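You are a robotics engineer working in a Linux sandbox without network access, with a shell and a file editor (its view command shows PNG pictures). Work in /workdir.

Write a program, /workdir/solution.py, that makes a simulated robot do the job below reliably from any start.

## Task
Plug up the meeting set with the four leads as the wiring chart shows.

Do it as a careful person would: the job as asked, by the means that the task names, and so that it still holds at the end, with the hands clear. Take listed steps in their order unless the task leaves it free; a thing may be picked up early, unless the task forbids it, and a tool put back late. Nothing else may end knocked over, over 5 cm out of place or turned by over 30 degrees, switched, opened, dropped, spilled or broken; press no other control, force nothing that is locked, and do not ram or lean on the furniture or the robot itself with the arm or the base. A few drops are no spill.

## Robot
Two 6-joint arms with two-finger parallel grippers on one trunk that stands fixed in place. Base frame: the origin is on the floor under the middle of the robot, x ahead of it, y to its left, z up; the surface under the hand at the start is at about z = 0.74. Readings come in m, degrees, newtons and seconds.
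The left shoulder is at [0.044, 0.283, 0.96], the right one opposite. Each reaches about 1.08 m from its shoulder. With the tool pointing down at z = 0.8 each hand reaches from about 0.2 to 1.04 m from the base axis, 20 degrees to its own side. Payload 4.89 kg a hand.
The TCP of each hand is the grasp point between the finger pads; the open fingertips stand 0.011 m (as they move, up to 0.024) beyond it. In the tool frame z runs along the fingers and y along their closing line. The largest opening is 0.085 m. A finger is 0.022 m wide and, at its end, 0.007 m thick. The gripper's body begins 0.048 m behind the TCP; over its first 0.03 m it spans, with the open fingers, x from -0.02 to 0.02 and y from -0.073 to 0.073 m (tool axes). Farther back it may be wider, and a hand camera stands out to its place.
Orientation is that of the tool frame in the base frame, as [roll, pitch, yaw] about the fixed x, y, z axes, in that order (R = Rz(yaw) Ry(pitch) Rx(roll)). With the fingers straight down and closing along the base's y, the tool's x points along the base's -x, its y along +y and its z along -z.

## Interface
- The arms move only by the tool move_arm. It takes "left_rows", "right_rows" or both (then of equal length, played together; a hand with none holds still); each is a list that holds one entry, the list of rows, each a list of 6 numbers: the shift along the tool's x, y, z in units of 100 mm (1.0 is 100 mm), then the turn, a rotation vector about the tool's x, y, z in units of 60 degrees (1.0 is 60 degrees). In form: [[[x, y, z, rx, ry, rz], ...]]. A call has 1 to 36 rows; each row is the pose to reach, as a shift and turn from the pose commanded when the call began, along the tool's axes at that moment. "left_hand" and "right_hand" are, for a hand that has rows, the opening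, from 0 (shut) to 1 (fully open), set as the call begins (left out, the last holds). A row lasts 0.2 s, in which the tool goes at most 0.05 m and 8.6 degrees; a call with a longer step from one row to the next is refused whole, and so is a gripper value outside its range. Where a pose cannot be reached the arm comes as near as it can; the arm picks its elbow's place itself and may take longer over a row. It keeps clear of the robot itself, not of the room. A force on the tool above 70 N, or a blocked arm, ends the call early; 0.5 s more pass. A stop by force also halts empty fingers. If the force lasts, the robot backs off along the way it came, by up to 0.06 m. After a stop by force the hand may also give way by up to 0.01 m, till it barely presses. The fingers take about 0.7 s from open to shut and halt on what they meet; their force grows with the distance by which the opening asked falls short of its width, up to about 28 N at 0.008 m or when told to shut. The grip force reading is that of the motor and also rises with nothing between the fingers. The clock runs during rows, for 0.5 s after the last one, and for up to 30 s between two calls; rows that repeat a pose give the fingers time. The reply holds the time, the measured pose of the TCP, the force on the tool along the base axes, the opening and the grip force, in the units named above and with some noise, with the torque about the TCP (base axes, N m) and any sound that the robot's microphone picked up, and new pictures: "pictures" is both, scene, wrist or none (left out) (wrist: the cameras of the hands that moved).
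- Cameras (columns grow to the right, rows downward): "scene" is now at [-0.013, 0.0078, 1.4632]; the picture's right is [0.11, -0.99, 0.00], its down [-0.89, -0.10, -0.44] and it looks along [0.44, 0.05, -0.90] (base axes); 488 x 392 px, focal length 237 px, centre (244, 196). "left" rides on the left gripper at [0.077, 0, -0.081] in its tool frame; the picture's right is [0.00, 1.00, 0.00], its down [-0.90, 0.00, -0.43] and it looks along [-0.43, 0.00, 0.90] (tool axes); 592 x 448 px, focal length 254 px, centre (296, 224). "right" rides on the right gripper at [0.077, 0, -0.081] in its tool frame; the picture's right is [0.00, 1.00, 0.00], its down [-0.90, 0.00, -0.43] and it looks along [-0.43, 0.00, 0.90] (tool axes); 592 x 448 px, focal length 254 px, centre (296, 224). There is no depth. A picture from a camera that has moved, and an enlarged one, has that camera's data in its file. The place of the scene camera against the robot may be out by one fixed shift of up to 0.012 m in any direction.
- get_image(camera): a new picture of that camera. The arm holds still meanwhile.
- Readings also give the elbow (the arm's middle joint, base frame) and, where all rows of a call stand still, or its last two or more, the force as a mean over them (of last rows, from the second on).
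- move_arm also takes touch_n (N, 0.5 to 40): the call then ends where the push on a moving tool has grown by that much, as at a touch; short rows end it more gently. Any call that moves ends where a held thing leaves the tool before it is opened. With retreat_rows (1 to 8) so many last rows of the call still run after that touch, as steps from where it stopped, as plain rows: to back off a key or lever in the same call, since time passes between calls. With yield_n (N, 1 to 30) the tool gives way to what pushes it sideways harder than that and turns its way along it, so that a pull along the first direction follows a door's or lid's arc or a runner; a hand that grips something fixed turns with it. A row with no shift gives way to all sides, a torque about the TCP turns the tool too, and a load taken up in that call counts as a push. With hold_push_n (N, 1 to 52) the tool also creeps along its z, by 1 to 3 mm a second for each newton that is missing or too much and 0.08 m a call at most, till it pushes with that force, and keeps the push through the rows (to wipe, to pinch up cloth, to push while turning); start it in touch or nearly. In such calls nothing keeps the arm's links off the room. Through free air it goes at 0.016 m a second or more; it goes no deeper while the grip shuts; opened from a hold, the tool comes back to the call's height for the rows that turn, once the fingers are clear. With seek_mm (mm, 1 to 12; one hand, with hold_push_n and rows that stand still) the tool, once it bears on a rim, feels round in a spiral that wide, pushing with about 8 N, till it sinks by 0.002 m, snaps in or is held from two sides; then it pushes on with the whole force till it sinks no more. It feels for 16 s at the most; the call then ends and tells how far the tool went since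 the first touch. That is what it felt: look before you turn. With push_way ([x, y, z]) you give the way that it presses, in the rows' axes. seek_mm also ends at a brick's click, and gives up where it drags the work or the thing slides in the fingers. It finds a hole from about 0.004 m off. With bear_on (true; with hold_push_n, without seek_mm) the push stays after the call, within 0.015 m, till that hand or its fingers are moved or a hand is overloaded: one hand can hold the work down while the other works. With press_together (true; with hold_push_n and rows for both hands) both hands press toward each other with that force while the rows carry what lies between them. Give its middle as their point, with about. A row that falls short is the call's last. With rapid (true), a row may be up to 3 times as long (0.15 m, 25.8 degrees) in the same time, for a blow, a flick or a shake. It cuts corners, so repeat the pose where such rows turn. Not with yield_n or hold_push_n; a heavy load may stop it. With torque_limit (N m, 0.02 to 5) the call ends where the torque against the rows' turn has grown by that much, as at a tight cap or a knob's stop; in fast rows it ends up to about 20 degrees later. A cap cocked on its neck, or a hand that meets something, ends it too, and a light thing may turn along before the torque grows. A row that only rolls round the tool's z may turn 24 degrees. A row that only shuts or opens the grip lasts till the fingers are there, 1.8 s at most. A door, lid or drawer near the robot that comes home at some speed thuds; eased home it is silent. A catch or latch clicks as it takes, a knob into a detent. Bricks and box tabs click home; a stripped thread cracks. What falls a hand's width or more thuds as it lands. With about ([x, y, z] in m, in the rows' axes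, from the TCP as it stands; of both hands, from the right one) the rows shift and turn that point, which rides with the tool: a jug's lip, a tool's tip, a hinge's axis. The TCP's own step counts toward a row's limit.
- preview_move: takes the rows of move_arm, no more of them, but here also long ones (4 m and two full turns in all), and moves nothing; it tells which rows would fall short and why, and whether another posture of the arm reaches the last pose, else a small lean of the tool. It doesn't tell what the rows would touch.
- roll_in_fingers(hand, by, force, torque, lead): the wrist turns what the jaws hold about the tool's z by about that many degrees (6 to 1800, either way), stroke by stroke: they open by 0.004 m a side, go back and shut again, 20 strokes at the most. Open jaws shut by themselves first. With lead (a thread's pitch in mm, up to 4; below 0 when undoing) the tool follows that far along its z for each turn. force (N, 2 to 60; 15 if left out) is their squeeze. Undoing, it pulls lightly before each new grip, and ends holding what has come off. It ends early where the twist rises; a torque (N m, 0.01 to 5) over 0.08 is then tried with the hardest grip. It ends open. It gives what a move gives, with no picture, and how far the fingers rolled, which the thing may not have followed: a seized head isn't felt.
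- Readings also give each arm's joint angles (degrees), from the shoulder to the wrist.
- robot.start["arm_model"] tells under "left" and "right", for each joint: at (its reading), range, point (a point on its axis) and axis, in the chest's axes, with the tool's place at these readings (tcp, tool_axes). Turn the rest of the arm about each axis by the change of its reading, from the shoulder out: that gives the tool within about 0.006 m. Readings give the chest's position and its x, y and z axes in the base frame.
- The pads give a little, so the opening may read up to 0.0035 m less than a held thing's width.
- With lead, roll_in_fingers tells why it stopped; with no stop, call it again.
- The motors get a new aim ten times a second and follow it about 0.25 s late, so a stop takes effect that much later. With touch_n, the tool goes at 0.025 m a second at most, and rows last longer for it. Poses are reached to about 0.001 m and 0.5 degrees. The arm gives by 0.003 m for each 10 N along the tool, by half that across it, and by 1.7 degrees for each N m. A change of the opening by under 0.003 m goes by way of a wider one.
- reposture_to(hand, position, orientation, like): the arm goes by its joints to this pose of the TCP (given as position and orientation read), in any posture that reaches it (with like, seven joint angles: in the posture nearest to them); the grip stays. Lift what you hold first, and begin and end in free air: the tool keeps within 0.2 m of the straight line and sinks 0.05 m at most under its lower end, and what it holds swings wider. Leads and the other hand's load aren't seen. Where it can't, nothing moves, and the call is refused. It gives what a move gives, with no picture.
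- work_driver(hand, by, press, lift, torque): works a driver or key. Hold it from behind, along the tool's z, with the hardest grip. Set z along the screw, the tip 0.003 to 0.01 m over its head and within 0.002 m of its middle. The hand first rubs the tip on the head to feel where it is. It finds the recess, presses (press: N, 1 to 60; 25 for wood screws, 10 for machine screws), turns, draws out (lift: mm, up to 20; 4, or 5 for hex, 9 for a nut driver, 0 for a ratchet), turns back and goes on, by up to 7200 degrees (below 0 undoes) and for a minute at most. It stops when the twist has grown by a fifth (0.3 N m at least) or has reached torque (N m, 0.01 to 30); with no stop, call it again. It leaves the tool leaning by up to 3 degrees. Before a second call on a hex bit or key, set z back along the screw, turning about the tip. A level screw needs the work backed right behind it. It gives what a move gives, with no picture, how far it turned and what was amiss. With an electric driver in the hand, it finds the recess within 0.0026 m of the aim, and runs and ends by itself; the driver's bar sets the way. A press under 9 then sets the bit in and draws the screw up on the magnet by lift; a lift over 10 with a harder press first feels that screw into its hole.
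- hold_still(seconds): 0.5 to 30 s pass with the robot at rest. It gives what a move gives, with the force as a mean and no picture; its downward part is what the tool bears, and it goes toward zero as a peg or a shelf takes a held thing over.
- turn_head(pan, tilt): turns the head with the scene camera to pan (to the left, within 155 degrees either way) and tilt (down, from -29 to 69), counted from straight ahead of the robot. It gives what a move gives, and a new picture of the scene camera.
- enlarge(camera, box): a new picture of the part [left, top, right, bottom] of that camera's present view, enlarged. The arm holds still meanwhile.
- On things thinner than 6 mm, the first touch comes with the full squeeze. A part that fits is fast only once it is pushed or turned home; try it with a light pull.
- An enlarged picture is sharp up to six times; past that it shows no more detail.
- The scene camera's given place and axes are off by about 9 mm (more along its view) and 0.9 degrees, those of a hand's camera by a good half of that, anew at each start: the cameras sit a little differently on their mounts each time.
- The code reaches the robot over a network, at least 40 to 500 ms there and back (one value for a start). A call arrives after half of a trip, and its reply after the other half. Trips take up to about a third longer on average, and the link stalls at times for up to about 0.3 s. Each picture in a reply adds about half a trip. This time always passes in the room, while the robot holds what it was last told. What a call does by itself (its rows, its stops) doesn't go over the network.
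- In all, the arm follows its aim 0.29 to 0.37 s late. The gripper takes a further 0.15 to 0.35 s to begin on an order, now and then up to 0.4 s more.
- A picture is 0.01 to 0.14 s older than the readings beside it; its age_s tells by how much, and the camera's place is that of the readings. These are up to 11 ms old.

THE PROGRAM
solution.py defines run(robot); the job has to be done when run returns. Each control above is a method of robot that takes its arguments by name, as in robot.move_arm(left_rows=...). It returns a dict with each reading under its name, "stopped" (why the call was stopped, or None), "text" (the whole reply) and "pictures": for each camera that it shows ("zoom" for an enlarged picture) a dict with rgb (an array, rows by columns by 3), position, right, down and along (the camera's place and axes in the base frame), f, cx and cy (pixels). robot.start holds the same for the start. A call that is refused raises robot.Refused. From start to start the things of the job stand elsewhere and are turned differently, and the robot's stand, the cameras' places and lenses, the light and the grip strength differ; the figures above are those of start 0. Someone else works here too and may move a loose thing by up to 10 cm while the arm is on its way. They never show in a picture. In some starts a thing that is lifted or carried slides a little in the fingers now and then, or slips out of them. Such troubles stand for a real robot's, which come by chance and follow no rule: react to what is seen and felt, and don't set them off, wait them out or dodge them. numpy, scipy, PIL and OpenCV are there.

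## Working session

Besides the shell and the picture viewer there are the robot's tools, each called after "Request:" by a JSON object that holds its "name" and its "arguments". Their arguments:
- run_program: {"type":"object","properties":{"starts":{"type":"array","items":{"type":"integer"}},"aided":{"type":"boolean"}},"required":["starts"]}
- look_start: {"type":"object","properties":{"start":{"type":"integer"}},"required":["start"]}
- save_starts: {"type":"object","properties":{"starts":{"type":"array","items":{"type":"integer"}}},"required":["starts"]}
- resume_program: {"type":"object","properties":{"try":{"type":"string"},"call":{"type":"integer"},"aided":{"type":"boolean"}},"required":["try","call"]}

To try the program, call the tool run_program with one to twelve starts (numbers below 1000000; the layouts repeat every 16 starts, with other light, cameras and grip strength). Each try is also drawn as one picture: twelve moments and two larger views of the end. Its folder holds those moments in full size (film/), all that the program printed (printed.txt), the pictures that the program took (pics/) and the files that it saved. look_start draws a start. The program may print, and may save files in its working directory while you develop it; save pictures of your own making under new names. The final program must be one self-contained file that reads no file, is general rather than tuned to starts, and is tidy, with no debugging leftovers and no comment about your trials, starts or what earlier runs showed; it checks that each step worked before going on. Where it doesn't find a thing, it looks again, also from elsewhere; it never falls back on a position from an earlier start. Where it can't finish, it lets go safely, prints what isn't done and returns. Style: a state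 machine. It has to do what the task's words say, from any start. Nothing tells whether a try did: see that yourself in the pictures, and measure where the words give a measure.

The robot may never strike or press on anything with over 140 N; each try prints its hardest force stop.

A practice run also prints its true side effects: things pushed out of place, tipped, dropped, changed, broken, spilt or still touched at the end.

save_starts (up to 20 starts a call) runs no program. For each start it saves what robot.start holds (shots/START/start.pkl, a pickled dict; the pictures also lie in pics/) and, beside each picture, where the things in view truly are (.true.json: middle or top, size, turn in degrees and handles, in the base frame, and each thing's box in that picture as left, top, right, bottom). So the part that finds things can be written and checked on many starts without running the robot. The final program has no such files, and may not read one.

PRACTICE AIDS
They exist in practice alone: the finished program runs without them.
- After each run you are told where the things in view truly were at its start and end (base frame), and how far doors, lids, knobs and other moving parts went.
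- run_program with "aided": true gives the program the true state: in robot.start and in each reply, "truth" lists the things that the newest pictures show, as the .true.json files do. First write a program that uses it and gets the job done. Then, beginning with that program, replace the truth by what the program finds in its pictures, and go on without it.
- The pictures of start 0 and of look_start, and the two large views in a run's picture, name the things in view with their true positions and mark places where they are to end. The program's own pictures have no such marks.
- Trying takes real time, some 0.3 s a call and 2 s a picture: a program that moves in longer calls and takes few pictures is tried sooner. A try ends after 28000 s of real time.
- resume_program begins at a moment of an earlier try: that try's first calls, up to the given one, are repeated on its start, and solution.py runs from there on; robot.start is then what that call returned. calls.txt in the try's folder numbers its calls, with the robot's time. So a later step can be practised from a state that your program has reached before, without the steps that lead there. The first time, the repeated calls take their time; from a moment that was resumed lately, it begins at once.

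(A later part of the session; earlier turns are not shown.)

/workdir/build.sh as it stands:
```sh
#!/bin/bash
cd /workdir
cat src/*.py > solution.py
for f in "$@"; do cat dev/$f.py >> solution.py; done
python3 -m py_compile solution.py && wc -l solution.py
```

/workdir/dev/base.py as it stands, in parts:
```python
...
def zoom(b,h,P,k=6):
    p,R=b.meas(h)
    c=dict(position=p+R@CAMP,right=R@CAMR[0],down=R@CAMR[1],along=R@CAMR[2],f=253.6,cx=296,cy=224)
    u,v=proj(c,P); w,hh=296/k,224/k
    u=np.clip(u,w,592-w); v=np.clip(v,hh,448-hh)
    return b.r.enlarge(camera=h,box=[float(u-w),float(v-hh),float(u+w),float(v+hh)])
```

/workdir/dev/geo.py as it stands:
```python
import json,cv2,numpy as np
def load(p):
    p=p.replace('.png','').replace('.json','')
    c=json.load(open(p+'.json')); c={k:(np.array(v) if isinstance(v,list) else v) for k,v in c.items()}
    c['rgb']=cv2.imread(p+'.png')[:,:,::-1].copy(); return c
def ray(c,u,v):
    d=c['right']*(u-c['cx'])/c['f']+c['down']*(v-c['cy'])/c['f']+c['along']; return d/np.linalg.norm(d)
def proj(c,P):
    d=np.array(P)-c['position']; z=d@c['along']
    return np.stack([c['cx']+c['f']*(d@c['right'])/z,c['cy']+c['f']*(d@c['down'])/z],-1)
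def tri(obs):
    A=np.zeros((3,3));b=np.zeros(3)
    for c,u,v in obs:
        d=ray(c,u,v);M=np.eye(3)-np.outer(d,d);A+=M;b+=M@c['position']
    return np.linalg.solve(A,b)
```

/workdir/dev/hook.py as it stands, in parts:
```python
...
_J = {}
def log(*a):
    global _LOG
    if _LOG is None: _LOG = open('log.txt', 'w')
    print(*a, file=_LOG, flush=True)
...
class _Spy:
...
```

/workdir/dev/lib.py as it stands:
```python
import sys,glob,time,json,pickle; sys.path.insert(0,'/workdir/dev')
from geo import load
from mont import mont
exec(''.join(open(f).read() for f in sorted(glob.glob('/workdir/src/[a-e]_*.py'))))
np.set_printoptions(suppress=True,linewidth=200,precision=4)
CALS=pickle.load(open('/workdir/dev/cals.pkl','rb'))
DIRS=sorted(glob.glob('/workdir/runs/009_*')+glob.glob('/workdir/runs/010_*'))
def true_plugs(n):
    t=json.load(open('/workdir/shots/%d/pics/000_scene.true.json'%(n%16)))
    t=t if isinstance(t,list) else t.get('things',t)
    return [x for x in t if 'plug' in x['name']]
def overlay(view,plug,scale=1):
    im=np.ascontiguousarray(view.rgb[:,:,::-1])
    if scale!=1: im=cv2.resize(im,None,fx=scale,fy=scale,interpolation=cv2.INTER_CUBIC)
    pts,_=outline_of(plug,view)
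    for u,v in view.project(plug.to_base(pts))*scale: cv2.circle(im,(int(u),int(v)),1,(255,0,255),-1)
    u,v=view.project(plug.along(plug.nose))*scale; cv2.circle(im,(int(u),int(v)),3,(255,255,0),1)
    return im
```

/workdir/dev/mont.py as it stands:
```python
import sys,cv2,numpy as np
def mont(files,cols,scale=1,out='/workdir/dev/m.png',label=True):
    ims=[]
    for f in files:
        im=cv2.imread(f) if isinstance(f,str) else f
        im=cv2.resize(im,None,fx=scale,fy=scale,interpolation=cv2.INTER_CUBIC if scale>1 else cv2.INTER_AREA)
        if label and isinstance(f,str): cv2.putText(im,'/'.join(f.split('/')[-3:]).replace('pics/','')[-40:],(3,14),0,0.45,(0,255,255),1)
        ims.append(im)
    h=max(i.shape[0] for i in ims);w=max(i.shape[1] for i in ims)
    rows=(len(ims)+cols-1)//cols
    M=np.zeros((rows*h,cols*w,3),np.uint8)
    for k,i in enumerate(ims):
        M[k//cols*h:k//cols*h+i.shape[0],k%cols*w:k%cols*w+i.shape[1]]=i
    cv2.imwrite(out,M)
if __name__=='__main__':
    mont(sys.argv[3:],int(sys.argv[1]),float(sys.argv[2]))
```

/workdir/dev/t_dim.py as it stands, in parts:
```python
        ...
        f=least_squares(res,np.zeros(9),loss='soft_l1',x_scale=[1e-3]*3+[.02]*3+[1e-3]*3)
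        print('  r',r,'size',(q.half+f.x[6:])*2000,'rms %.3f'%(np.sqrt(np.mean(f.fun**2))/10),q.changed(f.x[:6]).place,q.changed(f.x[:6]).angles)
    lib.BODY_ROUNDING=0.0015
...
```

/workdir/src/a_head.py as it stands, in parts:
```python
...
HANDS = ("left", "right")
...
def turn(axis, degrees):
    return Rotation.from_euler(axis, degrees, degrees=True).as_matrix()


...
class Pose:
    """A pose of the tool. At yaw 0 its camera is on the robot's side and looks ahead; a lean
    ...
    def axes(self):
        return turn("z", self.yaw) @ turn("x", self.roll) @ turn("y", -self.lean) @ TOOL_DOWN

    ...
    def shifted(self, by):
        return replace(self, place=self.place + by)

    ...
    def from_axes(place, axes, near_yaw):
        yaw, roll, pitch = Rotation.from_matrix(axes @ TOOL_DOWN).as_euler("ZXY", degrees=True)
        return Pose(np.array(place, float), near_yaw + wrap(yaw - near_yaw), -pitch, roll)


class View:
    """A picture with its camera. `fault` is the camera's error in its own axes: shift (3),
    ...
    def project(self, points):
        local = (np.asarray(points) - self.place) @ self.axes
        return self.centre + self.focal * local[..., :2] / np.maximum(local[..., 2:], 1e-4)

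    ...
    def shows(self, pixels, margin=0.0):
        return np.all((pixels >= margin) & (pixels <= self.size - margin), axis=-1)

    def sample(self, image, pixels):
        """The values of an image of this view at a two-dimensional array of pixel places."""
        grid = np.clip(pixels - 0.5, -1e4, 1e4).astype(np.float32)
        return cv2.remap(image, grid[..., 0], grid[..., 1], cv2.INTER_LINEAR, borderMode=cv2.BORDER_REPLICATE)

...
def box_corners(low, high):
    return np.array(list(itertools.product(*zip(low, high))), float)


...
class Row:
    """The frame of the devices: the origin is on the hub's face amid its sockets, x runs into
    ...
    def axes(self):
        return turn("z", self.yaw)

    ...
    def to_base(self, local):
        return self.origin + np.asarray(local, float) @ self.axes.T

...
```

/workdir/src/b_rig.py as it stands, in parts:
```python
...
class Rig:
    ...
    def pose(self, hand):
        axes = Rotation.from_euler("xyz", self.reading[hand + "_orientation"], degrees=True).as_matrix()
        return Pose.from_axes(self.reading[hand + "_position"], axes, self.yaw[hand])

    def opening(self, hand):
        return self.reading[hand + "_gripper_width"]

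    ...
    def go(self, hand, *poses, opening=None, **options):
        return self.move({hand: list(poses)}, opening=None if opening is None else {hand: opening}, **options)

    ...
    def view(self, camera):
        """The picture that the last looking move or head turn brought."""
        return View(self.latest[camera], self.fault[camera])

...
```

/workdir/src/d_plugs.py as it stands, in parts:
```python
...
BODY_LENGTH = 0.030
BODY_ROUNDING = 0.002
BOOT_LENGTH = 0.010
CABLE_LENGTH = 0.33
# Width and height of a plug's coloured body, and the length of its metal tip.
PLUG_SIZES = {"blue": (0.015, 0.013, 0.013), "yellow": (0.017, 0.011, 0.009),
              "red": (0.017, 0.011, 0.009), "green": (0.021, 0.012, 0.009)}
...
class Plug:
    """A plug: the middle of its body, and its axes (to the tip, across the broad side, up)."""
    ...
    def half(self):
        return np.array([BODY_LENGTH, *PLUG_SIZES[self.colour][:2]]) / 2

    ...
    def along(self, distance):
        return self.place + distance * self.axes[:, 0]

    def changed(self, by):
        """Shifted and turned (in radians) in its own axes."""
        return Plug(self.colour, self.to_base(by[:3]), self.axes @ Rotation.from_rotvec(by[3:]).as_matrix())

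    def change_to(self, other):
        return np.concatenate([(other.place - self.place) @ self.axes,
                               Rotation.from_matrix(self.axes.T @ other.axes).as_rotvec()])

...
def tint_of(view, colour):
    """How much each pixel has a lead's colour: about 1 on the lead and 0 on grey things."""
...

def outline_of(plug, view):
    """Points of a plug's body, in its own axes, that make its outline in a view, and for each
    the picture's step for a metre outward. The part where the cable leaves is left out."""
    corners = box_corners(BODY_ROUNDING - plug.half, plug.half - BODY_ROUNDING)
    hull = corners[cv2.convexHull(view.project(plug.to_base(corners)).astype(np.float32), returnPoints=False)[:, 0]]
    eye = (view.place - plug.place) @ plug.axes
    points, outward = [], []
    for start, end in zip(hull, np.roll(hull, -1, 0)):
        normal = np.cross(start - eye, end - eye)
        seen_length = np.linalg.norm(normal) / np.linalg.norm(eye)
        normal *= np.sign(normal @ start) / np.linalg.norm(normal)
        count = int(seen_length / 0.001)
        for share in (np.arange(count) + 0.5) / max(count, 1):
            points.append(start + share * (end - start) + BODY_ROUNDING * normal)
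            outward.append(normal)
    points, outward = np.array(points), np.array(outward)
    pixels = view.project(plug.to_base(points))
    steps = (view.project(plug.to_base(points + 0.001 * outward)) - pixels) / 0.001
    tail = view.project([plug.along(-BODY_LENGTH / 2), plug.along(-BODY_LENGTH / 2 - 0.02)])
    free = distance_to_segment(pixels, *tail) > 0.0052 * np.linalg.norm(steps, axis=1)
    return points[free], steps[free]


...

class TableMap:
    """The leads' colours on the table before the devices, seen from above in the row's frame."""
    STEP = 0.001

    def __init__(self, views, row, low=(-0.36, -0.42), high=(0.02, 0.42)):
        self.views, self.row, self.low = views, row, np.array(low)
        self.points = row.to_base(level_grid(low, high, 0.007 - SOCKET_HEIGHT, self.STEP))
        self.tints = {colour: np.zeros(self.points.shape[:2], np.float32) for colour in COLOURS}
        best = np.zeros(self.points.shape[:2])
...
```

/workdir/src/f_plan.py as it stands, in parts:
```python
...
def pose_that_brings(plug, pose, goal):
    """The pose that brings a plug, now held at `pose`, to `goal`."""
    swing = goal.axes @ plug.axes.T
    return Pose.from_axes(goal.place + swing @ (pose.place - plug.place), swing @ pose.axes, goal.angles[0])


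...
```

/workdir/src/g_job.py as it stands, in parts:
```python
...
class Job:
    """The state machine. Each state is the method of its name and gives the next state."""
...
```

View /workdir/dev/m.png

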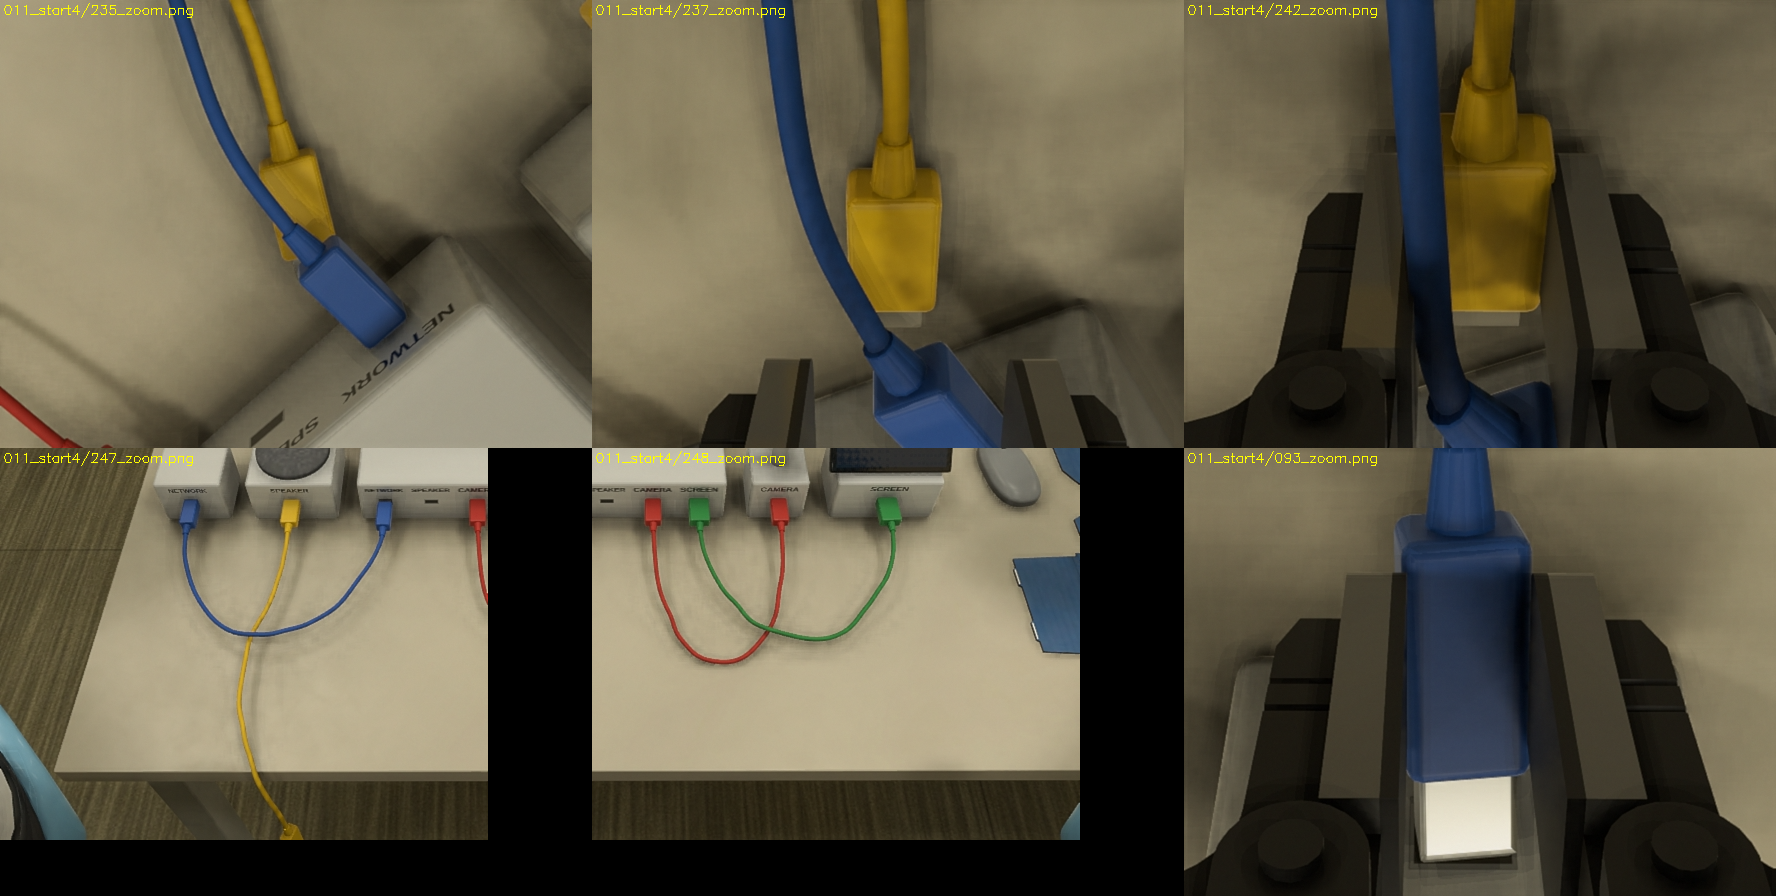

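```bash
cd /workdir && grep -n -E '^PUSH|plan' -A1 runs/011_start3/log.txt | grep -E 'plan|#.*touch' | cut -c1-120; cat > dev/exp_cap.py <<'E'
def run(robot):
    job = _J['job'] = Job(_Spy(robot)); rig=job.rig
    job.row=Row(np.array([0.65,-0.025,0.772]),0.0)
    hand=[h for h in HANDS if robot.start[h+'_finger_force']>5][0]
    p0=rig.pose(hand); w=rig.opening(hand)
    col='blue' if w<0.016 else 'green' if w>0.019 else 'red'
    tip=PLUG_SIZES[col][2]; nose=0.015+tip
    plug=Plug(col,p0.place+0.0225*p0.axes[:,2]+[0.002,0,0],np.eye(3))
    res=[]
    for dy,dz,dip,yaw in [(0,0,0,0),(0,1,0,0),(0,-1,0,0),(0,2,0,0),(0,-2,0,0),(0,3,0,0),(0,-3,0,0),(1,0,0,0),(-1,0,0,0),(2,0,0,0),(-2,0,0,0),(3,0,0,0),(-3,0,0,0),(0,0,4,0),(0,0,-4,0),(0,0,-8,0),(0,0,0,4),(0,0,0,0)]:
        A=turn('z',yaw)@turn('y',dip); T=plug.along(nose)+np.array([0,dy,dz])/1000
        p=pose_that_brings(plug,p0,Plug(col,T-nose*A[:,0],A))
        rig.go(hand,p,rest=1); q=rig.pose(hand)
        rig.heard=''
        try: rig.go(hand,p.shifted([0.008+tip+0.006,0,0]),stride=0.003,touch=20.0)
        except Trouble as e: log('TROUBLE',e)
        e=rig.pose(hand)
        log('RES',col,(dy,dz,dip,yaw),'err',np.round((q.place-p.place)*1000,1),'went',np.round((e.place-p.place)*1000,1),rig.heard)
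        rig.go(hand,p,stride=0.008)
E
./build.sh hook exp_cap
```

```text
42:  plan blue [-74.   29.  -25.5] [15.  0.  0.] {'socket': 2, 'hand': 'left', 'lean': 15.0}
70-    #34 t72.9 l n10 [-21.6  71.8  21.3] [180.0, 13.9, 179.6] F[-15.5, 0.6, 2.8] w15.5 g20 touch_n=20.0 | heard: snap
89:  plan green [-85. -47. -26.] [0. 0. 0.] {'socket': 5, 'hand': 'right', 'lean': 15.0}
120-    #54 t102.0 r n9 [-22.  -72.3  21.8] [-179.6, 14.5, -179.8] F[-17.6, -0.7, 0.0] w20.7 g20 touch_n=20.0 | heard: s
138:  plan green [ -63. -154.  -26.] [-15.   0.   0.] {'socket': 7, 'hand': 'right', 'lean': 15.0}
169-    #74 t131.0 r n10 [ -30.6 -266.    20.8] [-180.0, 14.0, -179.8] F[-3.0, -0.7, -0.9] w21.1 g20 touch_n=20.0 | stop
189:  plan red [-110.  -306.   -26.5] [-22.5   0.    0. ] {'socket': 6, 'hand': 'right', 'lean': 15.0}
220-    #95 t159.6 r n9 [ -22.  -154.9   22.2] [-179.8, 14.2, -179.8] F[-16.9, -1.6, 3.4] w17.0 g20 touch_n=20.0 | heard
237:  plan yellow [-101.   169.   -26.5] [-7.5  0.   0. ] {'socket': 3, 'hand': 'left', 'lean': 15.0}
269-    #116 t189.8 l n9 [-22.1  24.1  24.7] [179.8, 14.3, 179.6] F[-0.9, -0.6, 0.0] w16.7 g20 touch_n=20.0 | heard: sna
285:  plan yellow [-88.  241.  -26.5] [52.5  0.   0. ] {'socket': 1, 'hand': 'left', 'lean': 15.0}
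315-    #135 t218.1 l n9 [-22.6 169.9  24.8] [-179.9, 14.2, -180.0] F[-15.2, 2.6, 3.7] w17.1 g20 touch_n=20.0 | heard: s
330:  plan blue [-70.  139.  -25.5] [7.5 0.  0. ] {'socket': 0, 'hand': 'left', 'lean': 15.0}
358-    #152 t244.4 l n11 [-21.2 275.1  22.7] [179.8, 14.7, -180.0] F[-16.5, 1.1, 3.7] w14.8 g19 touch_n=20.0 | heard: s
372:  plan green [ -35. -250.  -26.] [-37.5   0.    0. ] {'socket': 7, 'hand': 'right', 'lean': 15.0}
403-    #172 t273.1 r n10 [ -22.  -267.8   19.8] [179.8, 14.5, -179.9] F[-15.6, -2.1, 2.7] w21.3 g20 touch_n=20.0 | hear
416:  plan red [ -76.  -210.   -26.5] [-82.5   0.    0. ] {'socket': 4, 'hand': 'right', 'lean': 15.0}
448-    #193 t303.7 r n9 [-22.2 -23.8  22.8] [-179.7, 14.5, -179.8] F[-10.8, -0.8, -1.2] w17.2 g20 touch_n=20.0 | heard:
1071 solution.py
```

Request:
{"name": "resume_program", "arguments": {"try": "runs/011_start3", "call": 53}}

```text
start 3: the program ran to its end; ended at 190 s after 54 calls; force stops 0; side effects: green lead a is still touched; picture: runs/012_start3/film.png
truly, at the start (base frame, m): blue lead middle [0.462, 0.025, 0.743]; blue plug middle [0.554, 0.089, 0.746], turned -79.0 degrees; blue plug middle [0.572, 0.001, 0.746], turned -79.0 degrees; yellow lead middle [0.45, 0.201, 0.743]; yellow plug middle [0.555, 0.235, 0.745], turned -96.0 degrees; yellow plug middle [0.546, 0.145, 0.745], turned -96.0 degrees; red lead middle [0.454, -0.262, 0.743]; red plug middle [0.564, -0.253, 0.745], turned -109.0 degrees; red plug middle [0.535, -0.338, 0.745], turned -109.0 degrees; green lead middle [0.46, -0.119, 0.743]; green plug middle [0.561, -0.074, 0.746], turned -90.0 degrees; green plug middle [0.562, -0.164, 0.746], turned -90.0 degrees; grey travel mouse middle [0.71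, -0.445, 0.751], turned -82.0 degrees; blue mailer left inner wall middle [0.543, -0.451, 0.741], turned to 0.0 degrees (shut 90.0, open 0.0); blue mailer left wall top middle [0.543, -0.485, 0.741], turned to 0.0 degrees (shut 90.0, open 0.0); blue mailer left back ear middle [0.632, -0.529, 0.741], turned to 0.0 degrees (shut 90.0, open 0.0)
truly, at the end (base frame, m): blue lead middle [0.51, 0.052, 0.75]; blue plug middle [0.577, 0.113, 0.746], turned -81.0 degrees; blue plug middle [0.637, 0.047, 0.772], turned -90.0 degrees; yellow lead middle [0.45, 0.201, 0.743]; yellow plug middle [0.555, 0.235, 0.745], turned -96.0 degrees; yellow plug middle [0.546, 0.145, 0.745], turned -96.0 degrees; red lead middle [0.454, -0.262, 0.743]; red plug middle [0.564, -0.253, 0.745], turned -109.0 degrees; red plug middle [0.535, -0.338, 0.745], turned -109.0 degrees; green lead middle [0.508, -0.126, 0.75]; green plug middle [0.621, -0.096, 0.772], turned -90.0 degrees; green plug middle [0.592, -0.193, 0.746], turned -101.0 degrees; wiring chart middle [0.884, 0.066, 0.873], turned -100.0 degrees; grey travel mouse middle [0.71, -0.445, 0.751], turned -82.0 degrees; blue mailer left inner wall middle [0.543, -0.451, 0.741], turned to 0.0 degrees (shut 90.0, open 0.0); blue mailer left wall top middle [0.543, -0.485, 0.741], turned to 0.0 degrees (shut 90.0, open 0.0)
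truly, parts that move: blue mailer left inner wall turns from 90 (shut) to 0 (open) degrees: 0 at the start, 0 to 0 on the way, 0 at the end; blue mailer left wall top turns from 90 (shut) to 0 (open) degrees: 0 at the start, 0 to 0 on the way, 0 at the end; blue mailer left back ear turns from 90 (shut) to 0 (open) degrees: 0 at the start, 0 to 0 on the way, 0 at the end; blue mailer left front ear turns from 90 (shut) to 0 (open) degrees: -0 at the start, -0 to -0 on the way, -0 at the end; blue mailer front wall turns from 90 (shut) to 0 (open) degrees: 0 at the start, 0 to 0 on the way, 0 at the end; blue mailer left outer wall turns from 90 (shut) to 0 (open) degrees: -0 at the start, -0 to -0 on the way, -0 at the end
```

Request:
{"name": "resume_program", "arguments": {"try": "runs/011_start3", "call": 32}}

```text
start 3: the program ran to its end; ended at 163 s after 54 calls; force stops 0; side effects: blue lead b is still touched; picture: runs/013_start3/film.png
truly, at the start (base frame, m): blue lead middle [0.462, 0.025, 0.743]; blue plug middle [0.554, 0.089, 0.746], turned -79.0 degrees; blue plug middle [0.572, 0.001, 0.746], turned -79.0 degrees; yellow lead middle [0.45, 0.201, 0.743]; yellow plug middle [0.555, 0.235, 0.745], turned -96.0 degrees; yellow plug middle [0.546, 0.145, 0.745], turned -96.0 degrees; red lead middle [0.454, -0.262, 0.743]; red plug middle [0.564, -0.253, 0.745], turned -109.0 degrees; red plug middle [0.535, -0.338, 0.745], turned -109.0 degrees; green lead middle [0.46, -0.119, 0.743]; green plug middle [0.561, -0.074, 0.746], turned -90.0 degrees; green plug middle [0.562, -0.164, 0.746], turned -90.0 degrees; grey travel mouse middle [0.71, -0.445, 0.751], turned -82.0 degrees; blue mailer left inner wall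 middle [0.543, -0.451, 0.741], turned to 0.0 degrees (shut 90.0, open 0.0); blue mailer left wall top middle [0.543, -0.485, 0.741], turned to 0.0 degrees (shut 90.0, open 0.0); blue mailer left back ear middle [0.632, -0.529, 0.741], turned to 0.0 degrees (shut 90.0, open 0.0)
truly, at the end (base frame, m): blue lead middle [0.509, 0.078, 0.749]; blue plug middle [0.601, 0.132, 0.746], turned -86.0 degrees; blue plug middle [0.62, 0.046, 0.771], turned -90.0 degrees; yellow lead middle [0.45, 0.201, 0.743]; yellow plug middle [0.555, 0.235, 0.745], turned -96.0 degrees; yellow plug middle [0.546, 0.145, 0.745], turned -96.0 degrees; red lead middle [0.454, -0.262, 0.743]; red plug middle [0.564, -0.253, 0.745], turned -109.0 degrees; red plug middle [0.535, -0.338, 0.745], turned -109.0 degrees; green lead middle [0.46, -0.119, 0.743]; green plug middle [0.561, -0.074, 0.746], turned -90.0 degrees; green plug middle [0.562, -0.164, 0.746], turned -90.0 degrees; wiring chart middle [0.884, 0.066, 0.873], turned -100.0 degrees; blue mailer left front ear middle [0.453, -0.529, 0.741], turned to -0.0 degrees (shut 90.0, open 0.0); blue mailer front wall middle [0.452, -0.65, 0.741], turned to 0.0 degrees (shut 90.0, open 0.0); blue mailer left outer wall middle [0.543, -0.52, 0.741], turned to -0.0 degrees (shut 90.0, open 0.0)
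truly, parts that move: blue mailer left inner wall turns from 90 (shut) to 0 (open) degrees: 0 at the start, 0 to 0 on the way, 0 at the end; blue mailer left wall top turns from 90 (shut) to 0 (open) degrees: 0 at the start, 0 to 0 on the way, 0 at the end; blue mailer left back ear turns from 90 (shut) to 0 (open) degrees: 0 at the start, 0 to 0 on the way, 0 at the end; blue mailer left front ear turns from 90 (shut) to 0 (open) degrees: -0 at the start, -0 to -0 on the way, -0 at the end; blue mailer front wall turns from 90 (shut) to 0 (open) degrees: 0 at the start, 0 to 0 on the way, 0 at the end; blue mailer left outer wall turns from 90 (shut) to 0 (open) degrees: -0 at the start, -0 to -0 on the way, -0 at the end
```

```bash
cd /workdir; grep -E 'RES|TROU' runs/012_start3/log.txt; grep -E 'RES|TROU' runs/013_start3/log.txt; head -12 runs/012_start3/log.txt | cut -c1-220
```

```text
RES green (0, 0, 0, 0) err [0. 0. 0.] went [17.5 -0.7  0.2] heard: snap
RES green (0, 1, 0, 0) err [-0.4  0.1  0.2] went [17.5 -0.5 -0.8] heard: snap
RES green (0, -1, 0, 0) err [1.1 0.5 0.5] went [17.3 -0.7  1.2] heard: snap
RES green (0, 2, 0, 0) err [ 0.5  0.2 -0.2] went [17.5 -0.7 -1.5] heard: snap
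RES green (0, -2, 0, 0) err [-0.3  0.4 -0.1] went [ 8.4  0.7 -0.6] 
RES green (0, 3, 0, 0) err [ 0.   0.2 -0.6] went [17.5 -0.6 -1.4] heard: snap
RES green (0, -3, 0, 0) err [-0.3  0.3 -1.4] went [ 9.3  1.  -0.7] 
RES green (1, 0, 0, 0) err [0.4 0.5 0.1] went [ 9.5  0.4 -0.6] 
RES green (-1, 0, 0, 0) err [ 0.  -0.1 -0.7] went [18.2 -0.1  0.4] heard: snap
RES green (2, 0, 0, 0) err [ 0.2  0.6 -0.3] went [10.2  1.  -0.2] 
RES green (-2, 0, 0, 0) err [-0.2  0.9 -0.4] went [19.   0.8  0.3] heard: snap
RES green (3, 0, 0, 0) err [ 0.5 -0.2 -0.6] went [10.   0.7 -0.9] 
RES green (-3, 0, 0, 0) err [0.3 0.4 0.3] went [18.8  1.4  0.3] heard: snap
RES green (0, 0, 4, 0) err [-0.2 -0.2  0.7] went [18.7 -0.7 -0.3] heard: snap
RES green (0, 0, -4, 0) err [-0.7  0.   0.1] went [18.7 -0.4  0.8] heard: snap
RES green (0, 0, -8, 0) err [ 0.8  0.3 -0.8] went [18.1 -0.6  0.3] heard: snap
RES green (0, 0, 0, 4) err [-0.8  0.5  0.3] went [18.4 -0.3 -0.1] heard: snap
RES green (0, 0, 0, 0) err [ 0.7 -0.2  0.6] went [19.1 -0.9 -0.1] heard: snap
RES blue (0, 0, 0, 0) err [ 0.  -0.1  0.1] went [20.5  0.   0.1] heard: snap
RES blue (0, 1, 0, 0) err [ 0.3  0.2 -0.2] went [20.7 -0.1 -0.2] heard: snap
RES blue (0, -1, 0, 0) err [0.4 0.1 0.1] went [20.5  0.1  1.2] heard: snap
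RES blue (0, 2, 0, 0) err [0.2 0.2 0.8] went [20.8 -0.3 -0.9] heard: snap
RES blue (0, -2, 0, 0) err [-0.6  0.3 -0.2] went [10.6 -0.5  1.5] 
RES blue (0, 3, 0, 0) err [0.2 0.6 0.2] went [20.7  0.1 -1.8] heard: snap
RES blue (0, -3, 0, 0) err [-0.5  0.5  0.2] went [ 8.   1.  -0.1] 
RES blue (1, 0, 0, 0) err [ 0.1 -0.6  0.4] went [21.  -0.7  1. ] heard: snap
RES blue (-1, 0, 0, 0) err [ 0.2 -0.4  0.4] went [20.7  0.9  0.2] heard: snap
RES blue (2, 0, 0, 0) err [ 0.  -1.   0.4] went [20.8 -1.5  0.2] heard: snap
RES blue (-2, 0, 0, 0) err [ 0.4  0.3 -0.1] went [ 8.3  0.4 -0.4] 
RES blue (3, 0, 0, 0) err [0.6 0.5 0.3] went [8.3 0.3 0.1] 
RES blue (-3, 0, 0, 0) err [-0.9 -0.1 -0.2] went [ 8.6  0.  -0.6] 
RES blue (0, 0, 4, 0) err [-1.   0.8 -0. ] went [21.4  0.1 -0.5] heard: snap
RES blue (0, 0, -4, 0) err [-1.   0.6  0.2] went [21.3  0.2  0.2] heard: snap
RES blue (0, 0, -8, 0) err [ 0.5 -1.3  0.3] went [15.9 -0.5  0.1] 
RES blue (0, 0, 0, 4) err [0.1 0.4 0.4] went [21.   0.4  0.1] heard: snap
RES blue (0, 0, 0, 0) err [0.3 1.  0.1] went [21.8 -0.3  0.3] heard: snap
    #1 t99.7 r n2 [-39.7 -71.   21.6] [-179.9, 15.0, -179.9] F[0.17, 0.18, -0.12] w21.4 g20 
    #2 t102.2 r n9 [-22.2 -71.7  21.8] [-179.9, 14.0, -179.9] F[-17.7, -0.5, 1.1] w20.7 g20 touch_n=20.0 | heard: snap
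RES green (0, 0, 0, 0) err [0. 0. 0.] went [17.5 -0.7  0.2] heard: snap
    #3 t103.8 r n4 [-33.1 -70.8  22.2] [-179.8, 16.1, 180.0] F[0.8, 1.3, -1.0] w20.7 g20  | heard: pop
    #4 t104.9 r n2 [-40.1 -70.9  22.8] [179.7, 15.0, 179.9] F[0.0, -0.1, -0.7] w20.7 g20 
    #5 t107.5 r n9 [-22.2 -71.5  21.8] [-179.6, 14.1, -179.9] F[-17.6, -1.0, 0.0] w20.7 g19 touch_n=20.0 | heard: snap
RES green (0, 1, 0, 0) err [-0.4  0.1  0.2] went [17.5 -0.5 -0.8] heard: snap
    #6 t109.0 r n4 [-34.9 -70.9  22.1] [-180.0, 16.0, -179.8] F[0.4, 1.2, 0.2] w20.7 g20  | heard: pop
    #7 t110.2 r n2 [-38.6 -70.5  21.1] [-180.0, 14.9, -179.8] F[-1.2, 0.3, -0.3] w20.7 g20 
    #8 t112.7 r n9 [-22.4 -71.7  21.8] [-179.8, 14.4, -179.8] F[-15.2, -1.8, 4.7] w20.7 g20 touch_n=20.0 | heard: snap
RES green (0, -1, 0, 0) err [1.1 0.5 0.5] went [17.3 -0.7  1.2] heard: snap
    #9 t114.2 r n4 [-34.5 -70.8  19.5] [-179.8, 15.7, -180.0] F[0.6, -0.5, -0.8] w20.7 g19  | heard: pop
```

```bash
cd /workdir && cat >> dev/lib.py <<'E'
exec(open('/workdir/src/f_plan.py').read())
import re
def episodes(d):
    """zoom pictures of the hands with the state in which they were taken"""
    fault,rows,wiring=pickle.load(open(d+'/cal.pkl','rb'))
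    zs=sorted(glob.glob(d+'/pics/*zoom.png')); out=[]; k=0; state=None; cur=None
    for l in open(d+'/log.txt'):
        if re.match(r'[A-Z_]+ \(t=',l): state=l.split()[0]; cur=None
        m=re.match(r'    #\d+ t\S+ ([lr]) n\d+ \[(.*?)\] \[(.*?)\]',l)
        if m: last=m
        m=re.match(r'    #(\d+) enlarge (\w+)',l)
        if m:
            cur=dict(state=state,file=zs[k],cam=m[2],call=int(m[1]),truth=[],fits=[]); k+=1
            if m[2]!='scene':
                cur['row']=Row(*rows[m[2]]); cur['fault']=fault[m[2]]
                cur['pose']=Pose.from_axes(cur['row'].to_base(np.array(last[2].split(),float)/1000),Rotation.from_euler('xyz',eval(last[3]),degrees=True).as_matrix(),0)
            else: cur['fault']=fault['scene']
            out.append(cur)
        m=re.match(r'      truth \[(.*?)\] yaw (\S+) tilt (\S+)',l)
        if m and cur: cur['truth'].append((np.array(m[1].split(),float),float(m[2]),float(m[3])))
        m=re.match(r'      fit n=\d (\w+) \[(.*?)\] \[(.*?)\] share (\S+)',l)
        if m and cur: cur['fits'].append((m[1],np.array(m[2].split(),float)/1000,np.array(m[3].split(),float),float(m[4])))
    mean=Row(np.mean([r[0] for r in rows.values()],0),np.mean([r[1] for r in rows.values()]))
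    for e in out:
        e['mean']=mean
        e['plugs']=[Plug(c,mean.to_base(p),Rotation.from_euler('ZYX',a,degrees=True).as_matrix()) for c,p,a,_ in e['fits']]
    return out
def view_of(e): return View(load(e['file']),e['fault'])
E
cat > dev/t_hand.py <<'E'
from lib import *
ims=[]
for d in ('011_start3','011_start4'):
    for e in episodes('/workdir/runs/'+d):
        if e['state'] in('GRASP','ALIGN') and e['plugs'] and e['plugs'][0].colour in('blue',) or (e['state']=='ALIGN' and len(ims)<4):
            v=view_of(e); im=overlay(v,e['plugs'][0])
            t=(tint_of(v,e['plugs'][0].colour)*255).astype(np.uint8)
            ims.append(np.hstack([im[40:400,180:420],cv2.cvtColor(t,cv2.COLOR_GRAY2BGR)[40:400,180:420]]))
mont(ims[:12],4,1)
E
cd dev; python3 t_hand.py
```

```text
(no output)
```

View /workdir/dev/m.png

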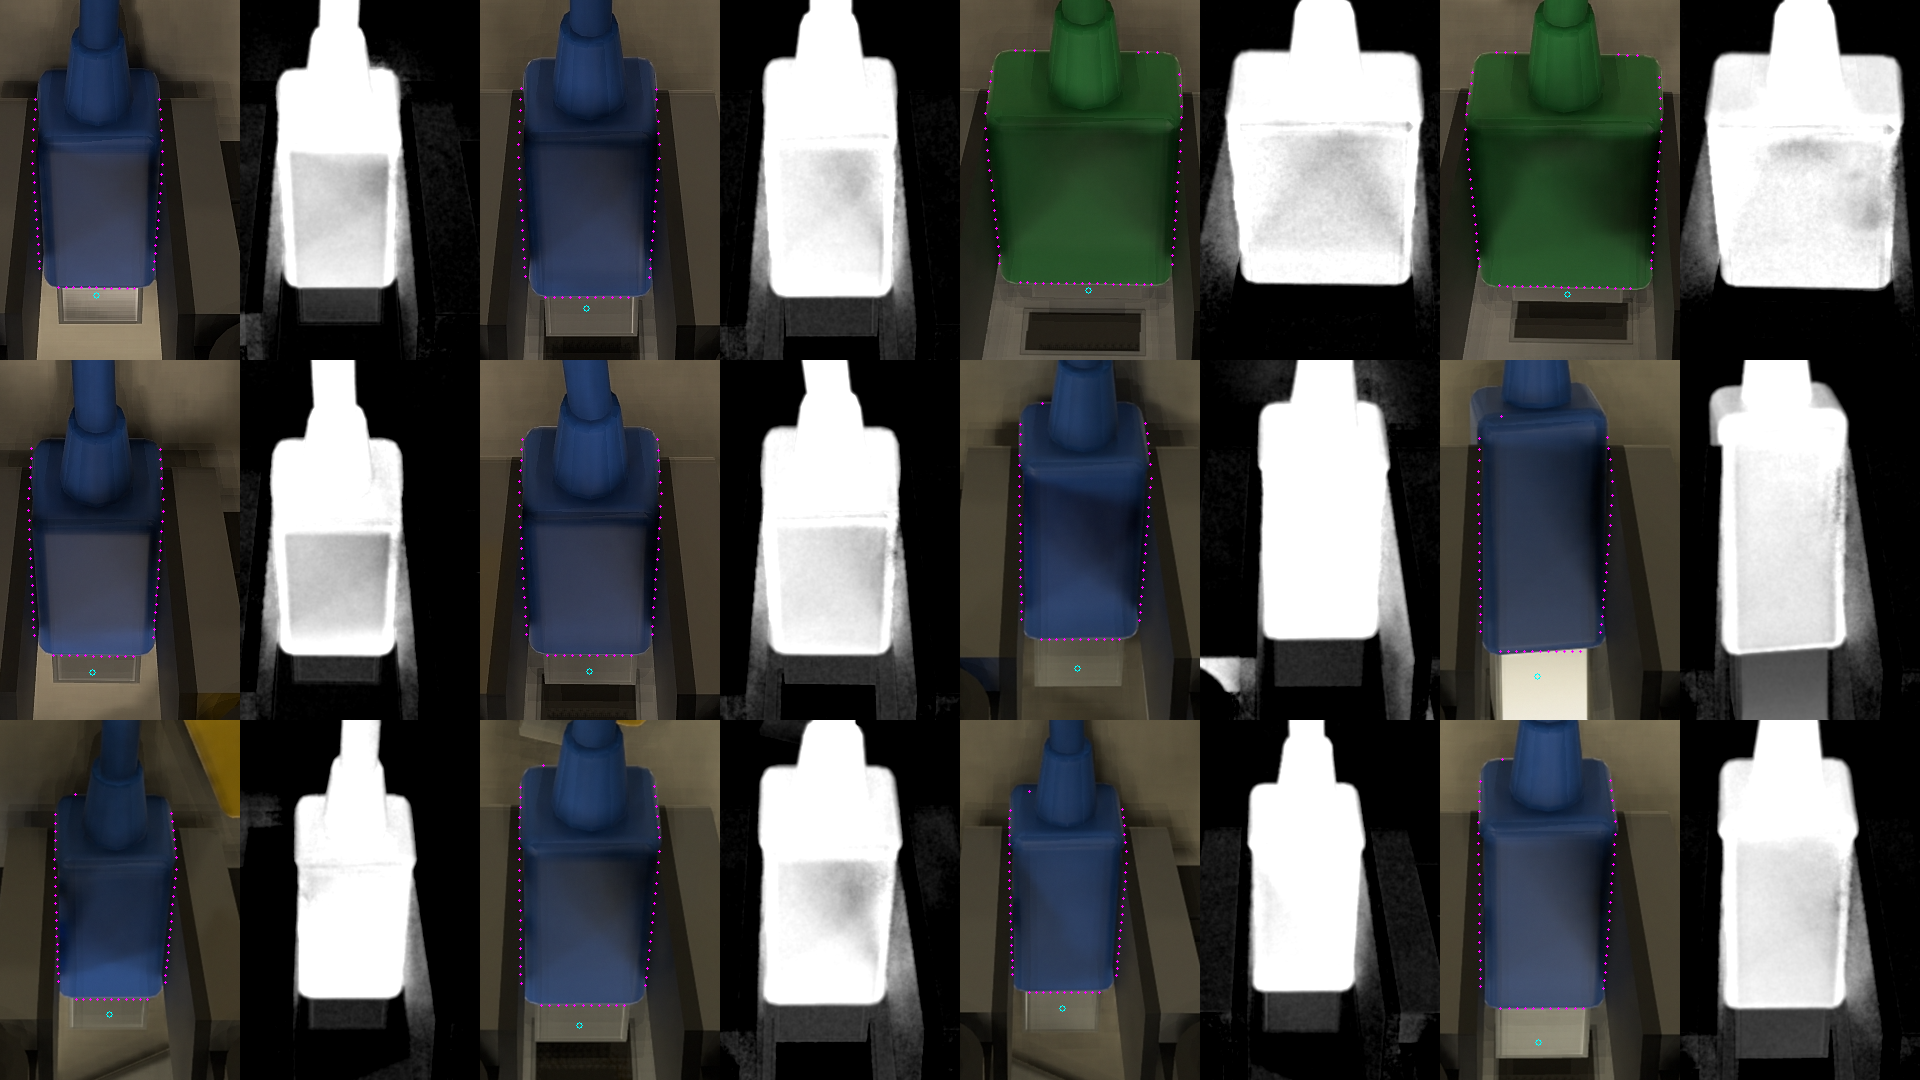

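```bash
cd /workdir && python3 - <<'E'
s=open('src/d_plugs.py').read()
a=s.index('def outline_of'); b=s.index('class TableMap')
new='''def rings(*pairs):
    """Points on circles about a plug's axis, each given by its place along it and its radius."""
    angles = np.linspace(0.0, 2 * np.pi, 20, endpoint=False)
    return np.array([[x, radius * np.cos(a), radius * np.sin(a)] for x, radius in pairs for a in angles])


def rim_of(plug, view, corners, rounding):
    """The outline in a view of a rounded convex part of a plug, in the plug's axes: points a
    millimetre apart, their outward directions, and a test for points that it hides or backs."""
    hull = corners[cv2.convexHull(view.project(plug.to_base(corners)).astype(np.float32), returnPoints=False)[:, 0]]
    eye = (view.place - plug.place) @ plug.axes
    spans = np.roll(hull, -1, 0) - hull
    normals = np.cross(hull - eye, spans)
    lengths = np.linalg.norm(normals, axis=1)
    normals *= (np.sign(normals @ (eye - corners.mean(0))) / lengths)[:, None]
    way = np.concatenate([[0.0], np.cumsum(lengths)]) / np.linalg.norm(eye)
    side, share = np.divmod(np.interp(np.arange(0.0004, way[-1], 0.0008), way, np.arange(len(way))), 1.0)
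    side = side.astype(int)
    points = hull[side] + share[:, None] * spans[side] + rounding * normals[side]
    return points, normals[side], lambda others: np.all((others - eye) @ normals.T < rounding + 0.0005, axis=1)


def outline_of(plug, view, held):
    """Points of a plug's body and boot, in its own axes, that make its outline in a view, and
    for each the picture's step for a metre outward. Held, its sides do not count."""
    rear = -BODY_LENGTH / 2
    body, body_out, in_body = rim_of(plug, view, box_corners(BODY_ROUNDING - plug.half, plug.half - BODY_ROUNDING),
                                     BODY_ROUNDING)
    boot, boot_out, in_boot = rim_of(plug, view, rings((rear, BOOT_RADII[0]), (rear - BOOT_LENGTH, BOOT_RADII[1])), 0.0)
    *_, in_cable = rim_of(plug, view, rings((rear - BOOT_LENGTH, CABLE_RADIUS), (rear - 0.03, 0.005)), 0.0)
    on_body = ~in_boot(body) & ~in_cable(body) & ~(held & (np.abs(body[:, 0]) < 0.0128))
    on_boot = ~in_body(boot) & ~in_cable(boot)
    points = np.concatenate([body[on_body], boot[on_boot]])
    outward = np.concatenate([body_out[on_body], boot_out[on_boot]])
    return points, (view.project(plug.to_base(points + 0.001 * outward)) - view.project(plug.to_base(points))) / 0.001


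def edges_of(plug, view, tint, reach, held):
    """The outline's points at which the colour ends within `reach`, their outward steps, the
    pixels where it ends, and the number of points tried."""
    points, steps = outline_of(plug, view, held)
    pixels = view.project(plug.to_base(points))
    offsets = np.linspace(-reach, reach, 41)
    profiles = view.sample(tint, pixels[:, None] + offsets[:, None] * steps[:, None])
    level = np.maximum(0.5 * (profiles.max(1) + profiles.min(1)), 0.25)
    falls = (profiles[:, :-1] >= level[:, None]) & (profiles[:, 1:] < level[:, None])
    nearest = np.where(falls, np.abs(offsets[:-1]), np.inf).argmin(1)
    each = np.arange(len(points))
    found = falls[each, nearest] & (np.ptp(profiles, axis=1) > 0.3) & view.shows(pixels, 3)
    inner, outer = profiles[each, nearest], profiles[each, nearest + 1]
    offset = offsets[nearest] + (offsets[1] - offsets[0]) * (inner - level) / np.maximum(inner - outer, 1e-6)
    return points[found], steps[found], (pixels + offset[:, None] * steps)[found], len(points)


def fit_plug(views, guess, spread, starts=(), held=False):
    """The pose at which a plug's outline lies best on its colour's edge in all these views, and
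    the least share of outline that does so in a view. `spread` tells how far it may be from the
    guess: three shifts and three turns in its own axes."""
    spread = np.concatenate([spread[:3], np.radians(spread[3:])])
    tints = [tint_of(view, guess.colour) for view in views]

    def gaps(plug, view, points, steps, pixels, _):
        return np.sum((view.project(plug.to_base(points)) - pixels) * steps, 1) / np.sum(steps ** 2, 1)

    def misses(change, edges, scale):
        plug = guess.changed(change)
        off = np.concatenate([gaps(plug, view, *edge) for view, edge in zip(views, edges)]) / scale
        return np.concatenate([np.sign(off) * np.sqrt(np.log1p(off ** 2)), change / spread])

    def fitted(plug):
        for reach in (0.005, 0.004, 0.003, 0.002, 0.0012, 0.0012):
            edges = [edges_of(plug, view, tint, reach, held) for view, tint in zip(views, tints)]
            plug = guess.changed(least_squares(misses, guess.change_to(plug), x_scale=spread, max_nfev=6,
                                               args=(edges, reach / 5)).x)
        shares = [np.exp(-(gaps(plug, view, *edge) / 0.0006) ** 2).sum() / edge[3] for view, edge in zip(views, edges)]
        return plug, min(shares)

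    return max(map(fitted, starts or [guess]), key=lambda result: result[1])


'''
s=s[:a]+new+s[b:]
s=s.replace("BOOT_LENGTH = 0.010\n","BOOT_LENGTH = 0.010\nBOOT_RADII = (0.004, 0.003)\nCABLE_RADIUS = 0.0024\n")
open('src/d_plugs.py','w').write(s)
s=open('dev/lib.py').read()
s=s.replace("def overlay(view,plug,scale=1):","def overlay(view,plug,scale=1,held=False):").replace("outline_of(plug,view)","outline_of(plug,view,held)")
open('dev/lib.py','w').write(s)
E
cat > dev/t_dim2.py <<'E'
from lib import *
import lib
ims=[]
for d in ('011_start3','011_start4'):
    E=episodes('/workdir/runs/'+d)
    for a,b,g in zip(E,E[1:],E[2:]):
        if (a['state'],b['state'],g['state'])!=('INSPECT','INSPECT','GRASP') or not b['plugs']: continue
        p=b['plugs'][0]; c=p.colour; p=Plug(c,p.place,turn('z',p.angles[0])); vs=[view_of(a),view_of(b)]
        q,sh=fit_plug(vs,p,np.array([.01,.01,.004,.3,.3,20]))
        if sh<0.6: continue
        es=[edges_of(q,v,tint_of(v,c),0.0012,False) for v in vs]
        def res(x):
            t=q.changed([*x[:3],0,0,x[3]]); out=[]
            for v,(pts,st,px,_) in zip(vs,es):
                boot=(pts[:,0]<-0.01499)&(np.linalg.norm(pts[:,1:],axis=1)<0.0041)
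                P=pts+np.sign(pts)*x[4:7]*np.minimum(1,np.abs(pts)/(q.half-0.002))
                u=(-0.015-pts[:,0])/0.01; r=np.linalg.norm(pts[:,1:],axis=1)
                B=pts.copy(); B[:,0]-=u*x[7]+x[4]; B[:,1:]*=(1+(x[8]*(1-u)+x[9]*u)/r)[:,None]
                P[boot]=B[boot]
                out.append(np.sum((v.project(t.to_base(P))-px)*st,1)/np.sum(st**2,1))
            return np.concatenate([np.concatenate(out)*1e4,[(t.place[2]-a['row'].table-q.half[2])/0.0002]])
        f=least_squares(res,np.zeros(10),loss='soft_l1',x_scale=[1e-3]*3+[.02]+[1e-3]*6)
        print(c,'%.2f'%sh,'size',np.round((q.half+f.x[4:7])*2000,1),'boot',np.round((np.array([.01,.004,.003])+f.x[7:])*1000,1),'rms %.3f'%(np.sqrt(np.mean(f.fun**2))/10))
        if len(ims)<12: ims+=[overlay(v,q)[60:380,170:430] for v in vs]
mont(ims,6,1.2)
E
cd dev; python3 t_dim2.py
```

```text
blue 0.83 size [29.9 15.  12.8] boot [-58.2   4.3  10.4] rms 0.204
green 0.92 size [29.8 20.7 11.6] boot [9.7 4.2 3. ] rms 0.069
green 0.96 size [29.8 20.8 11.9] boot [9.3 4.2 3.1] rms 0.062
red 0.97 size [29.8 16.9 10.8] boot [9.7 4.3 3. ] rms 0.065
yellow 0.95 size [29.7 16.8 10.7] boot [22.3  4.2  1.7] rms 0.065
yellow 0.76 size [29.5 16.8 11.1] boot [50.3  4.2 -1.3] rms 0.223
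blue 0.84 size [29.9 15.  12.9] boot [41.5  4.3 -0.3] rms 0.203
green 0.73 size [30.4 21.   9.9] boot [67.7  4.3 -3.6] rms 0.182
red 0.99 size [30.  17.  10.9] boot [9.7 4.2 3.1] rms 0.049
yellow 0.83 size [29.4 16.8 11. ] boot [7.8 4.4 3.1] rms 0.163
red 0.97 size [29.7 16.9 11.2] boot [9.7 4.3 3.1] rms 0.071
blue 0.82 size [29.9 15.1 13.1] boot [52.6  4.3 -1.6] rms 0.225
green 0.97 size [29.8 20.8 11.7] boot [9.8 4.3 3. ] rms 0.055
blue 0.96 size [29.6 15.1 13.6] boot [-70.3   4.3  11.7] rms 0.092
blue 0.67 size [29.5 14.9 13.3] boot [9.  4.4 3. ] rms 0.260
red 0.92 size [29.5 17.  11.8] boot [9.7 4.4 3.1] rms 0.148
green 0.77 size [29.4 21.  13.2] boot [9.8 4.5 2.5] rms 0.170
yellow 0.65 size [29.7 16.8 10.4] boot [21.3  4.2  1.7] rms 0.158
```

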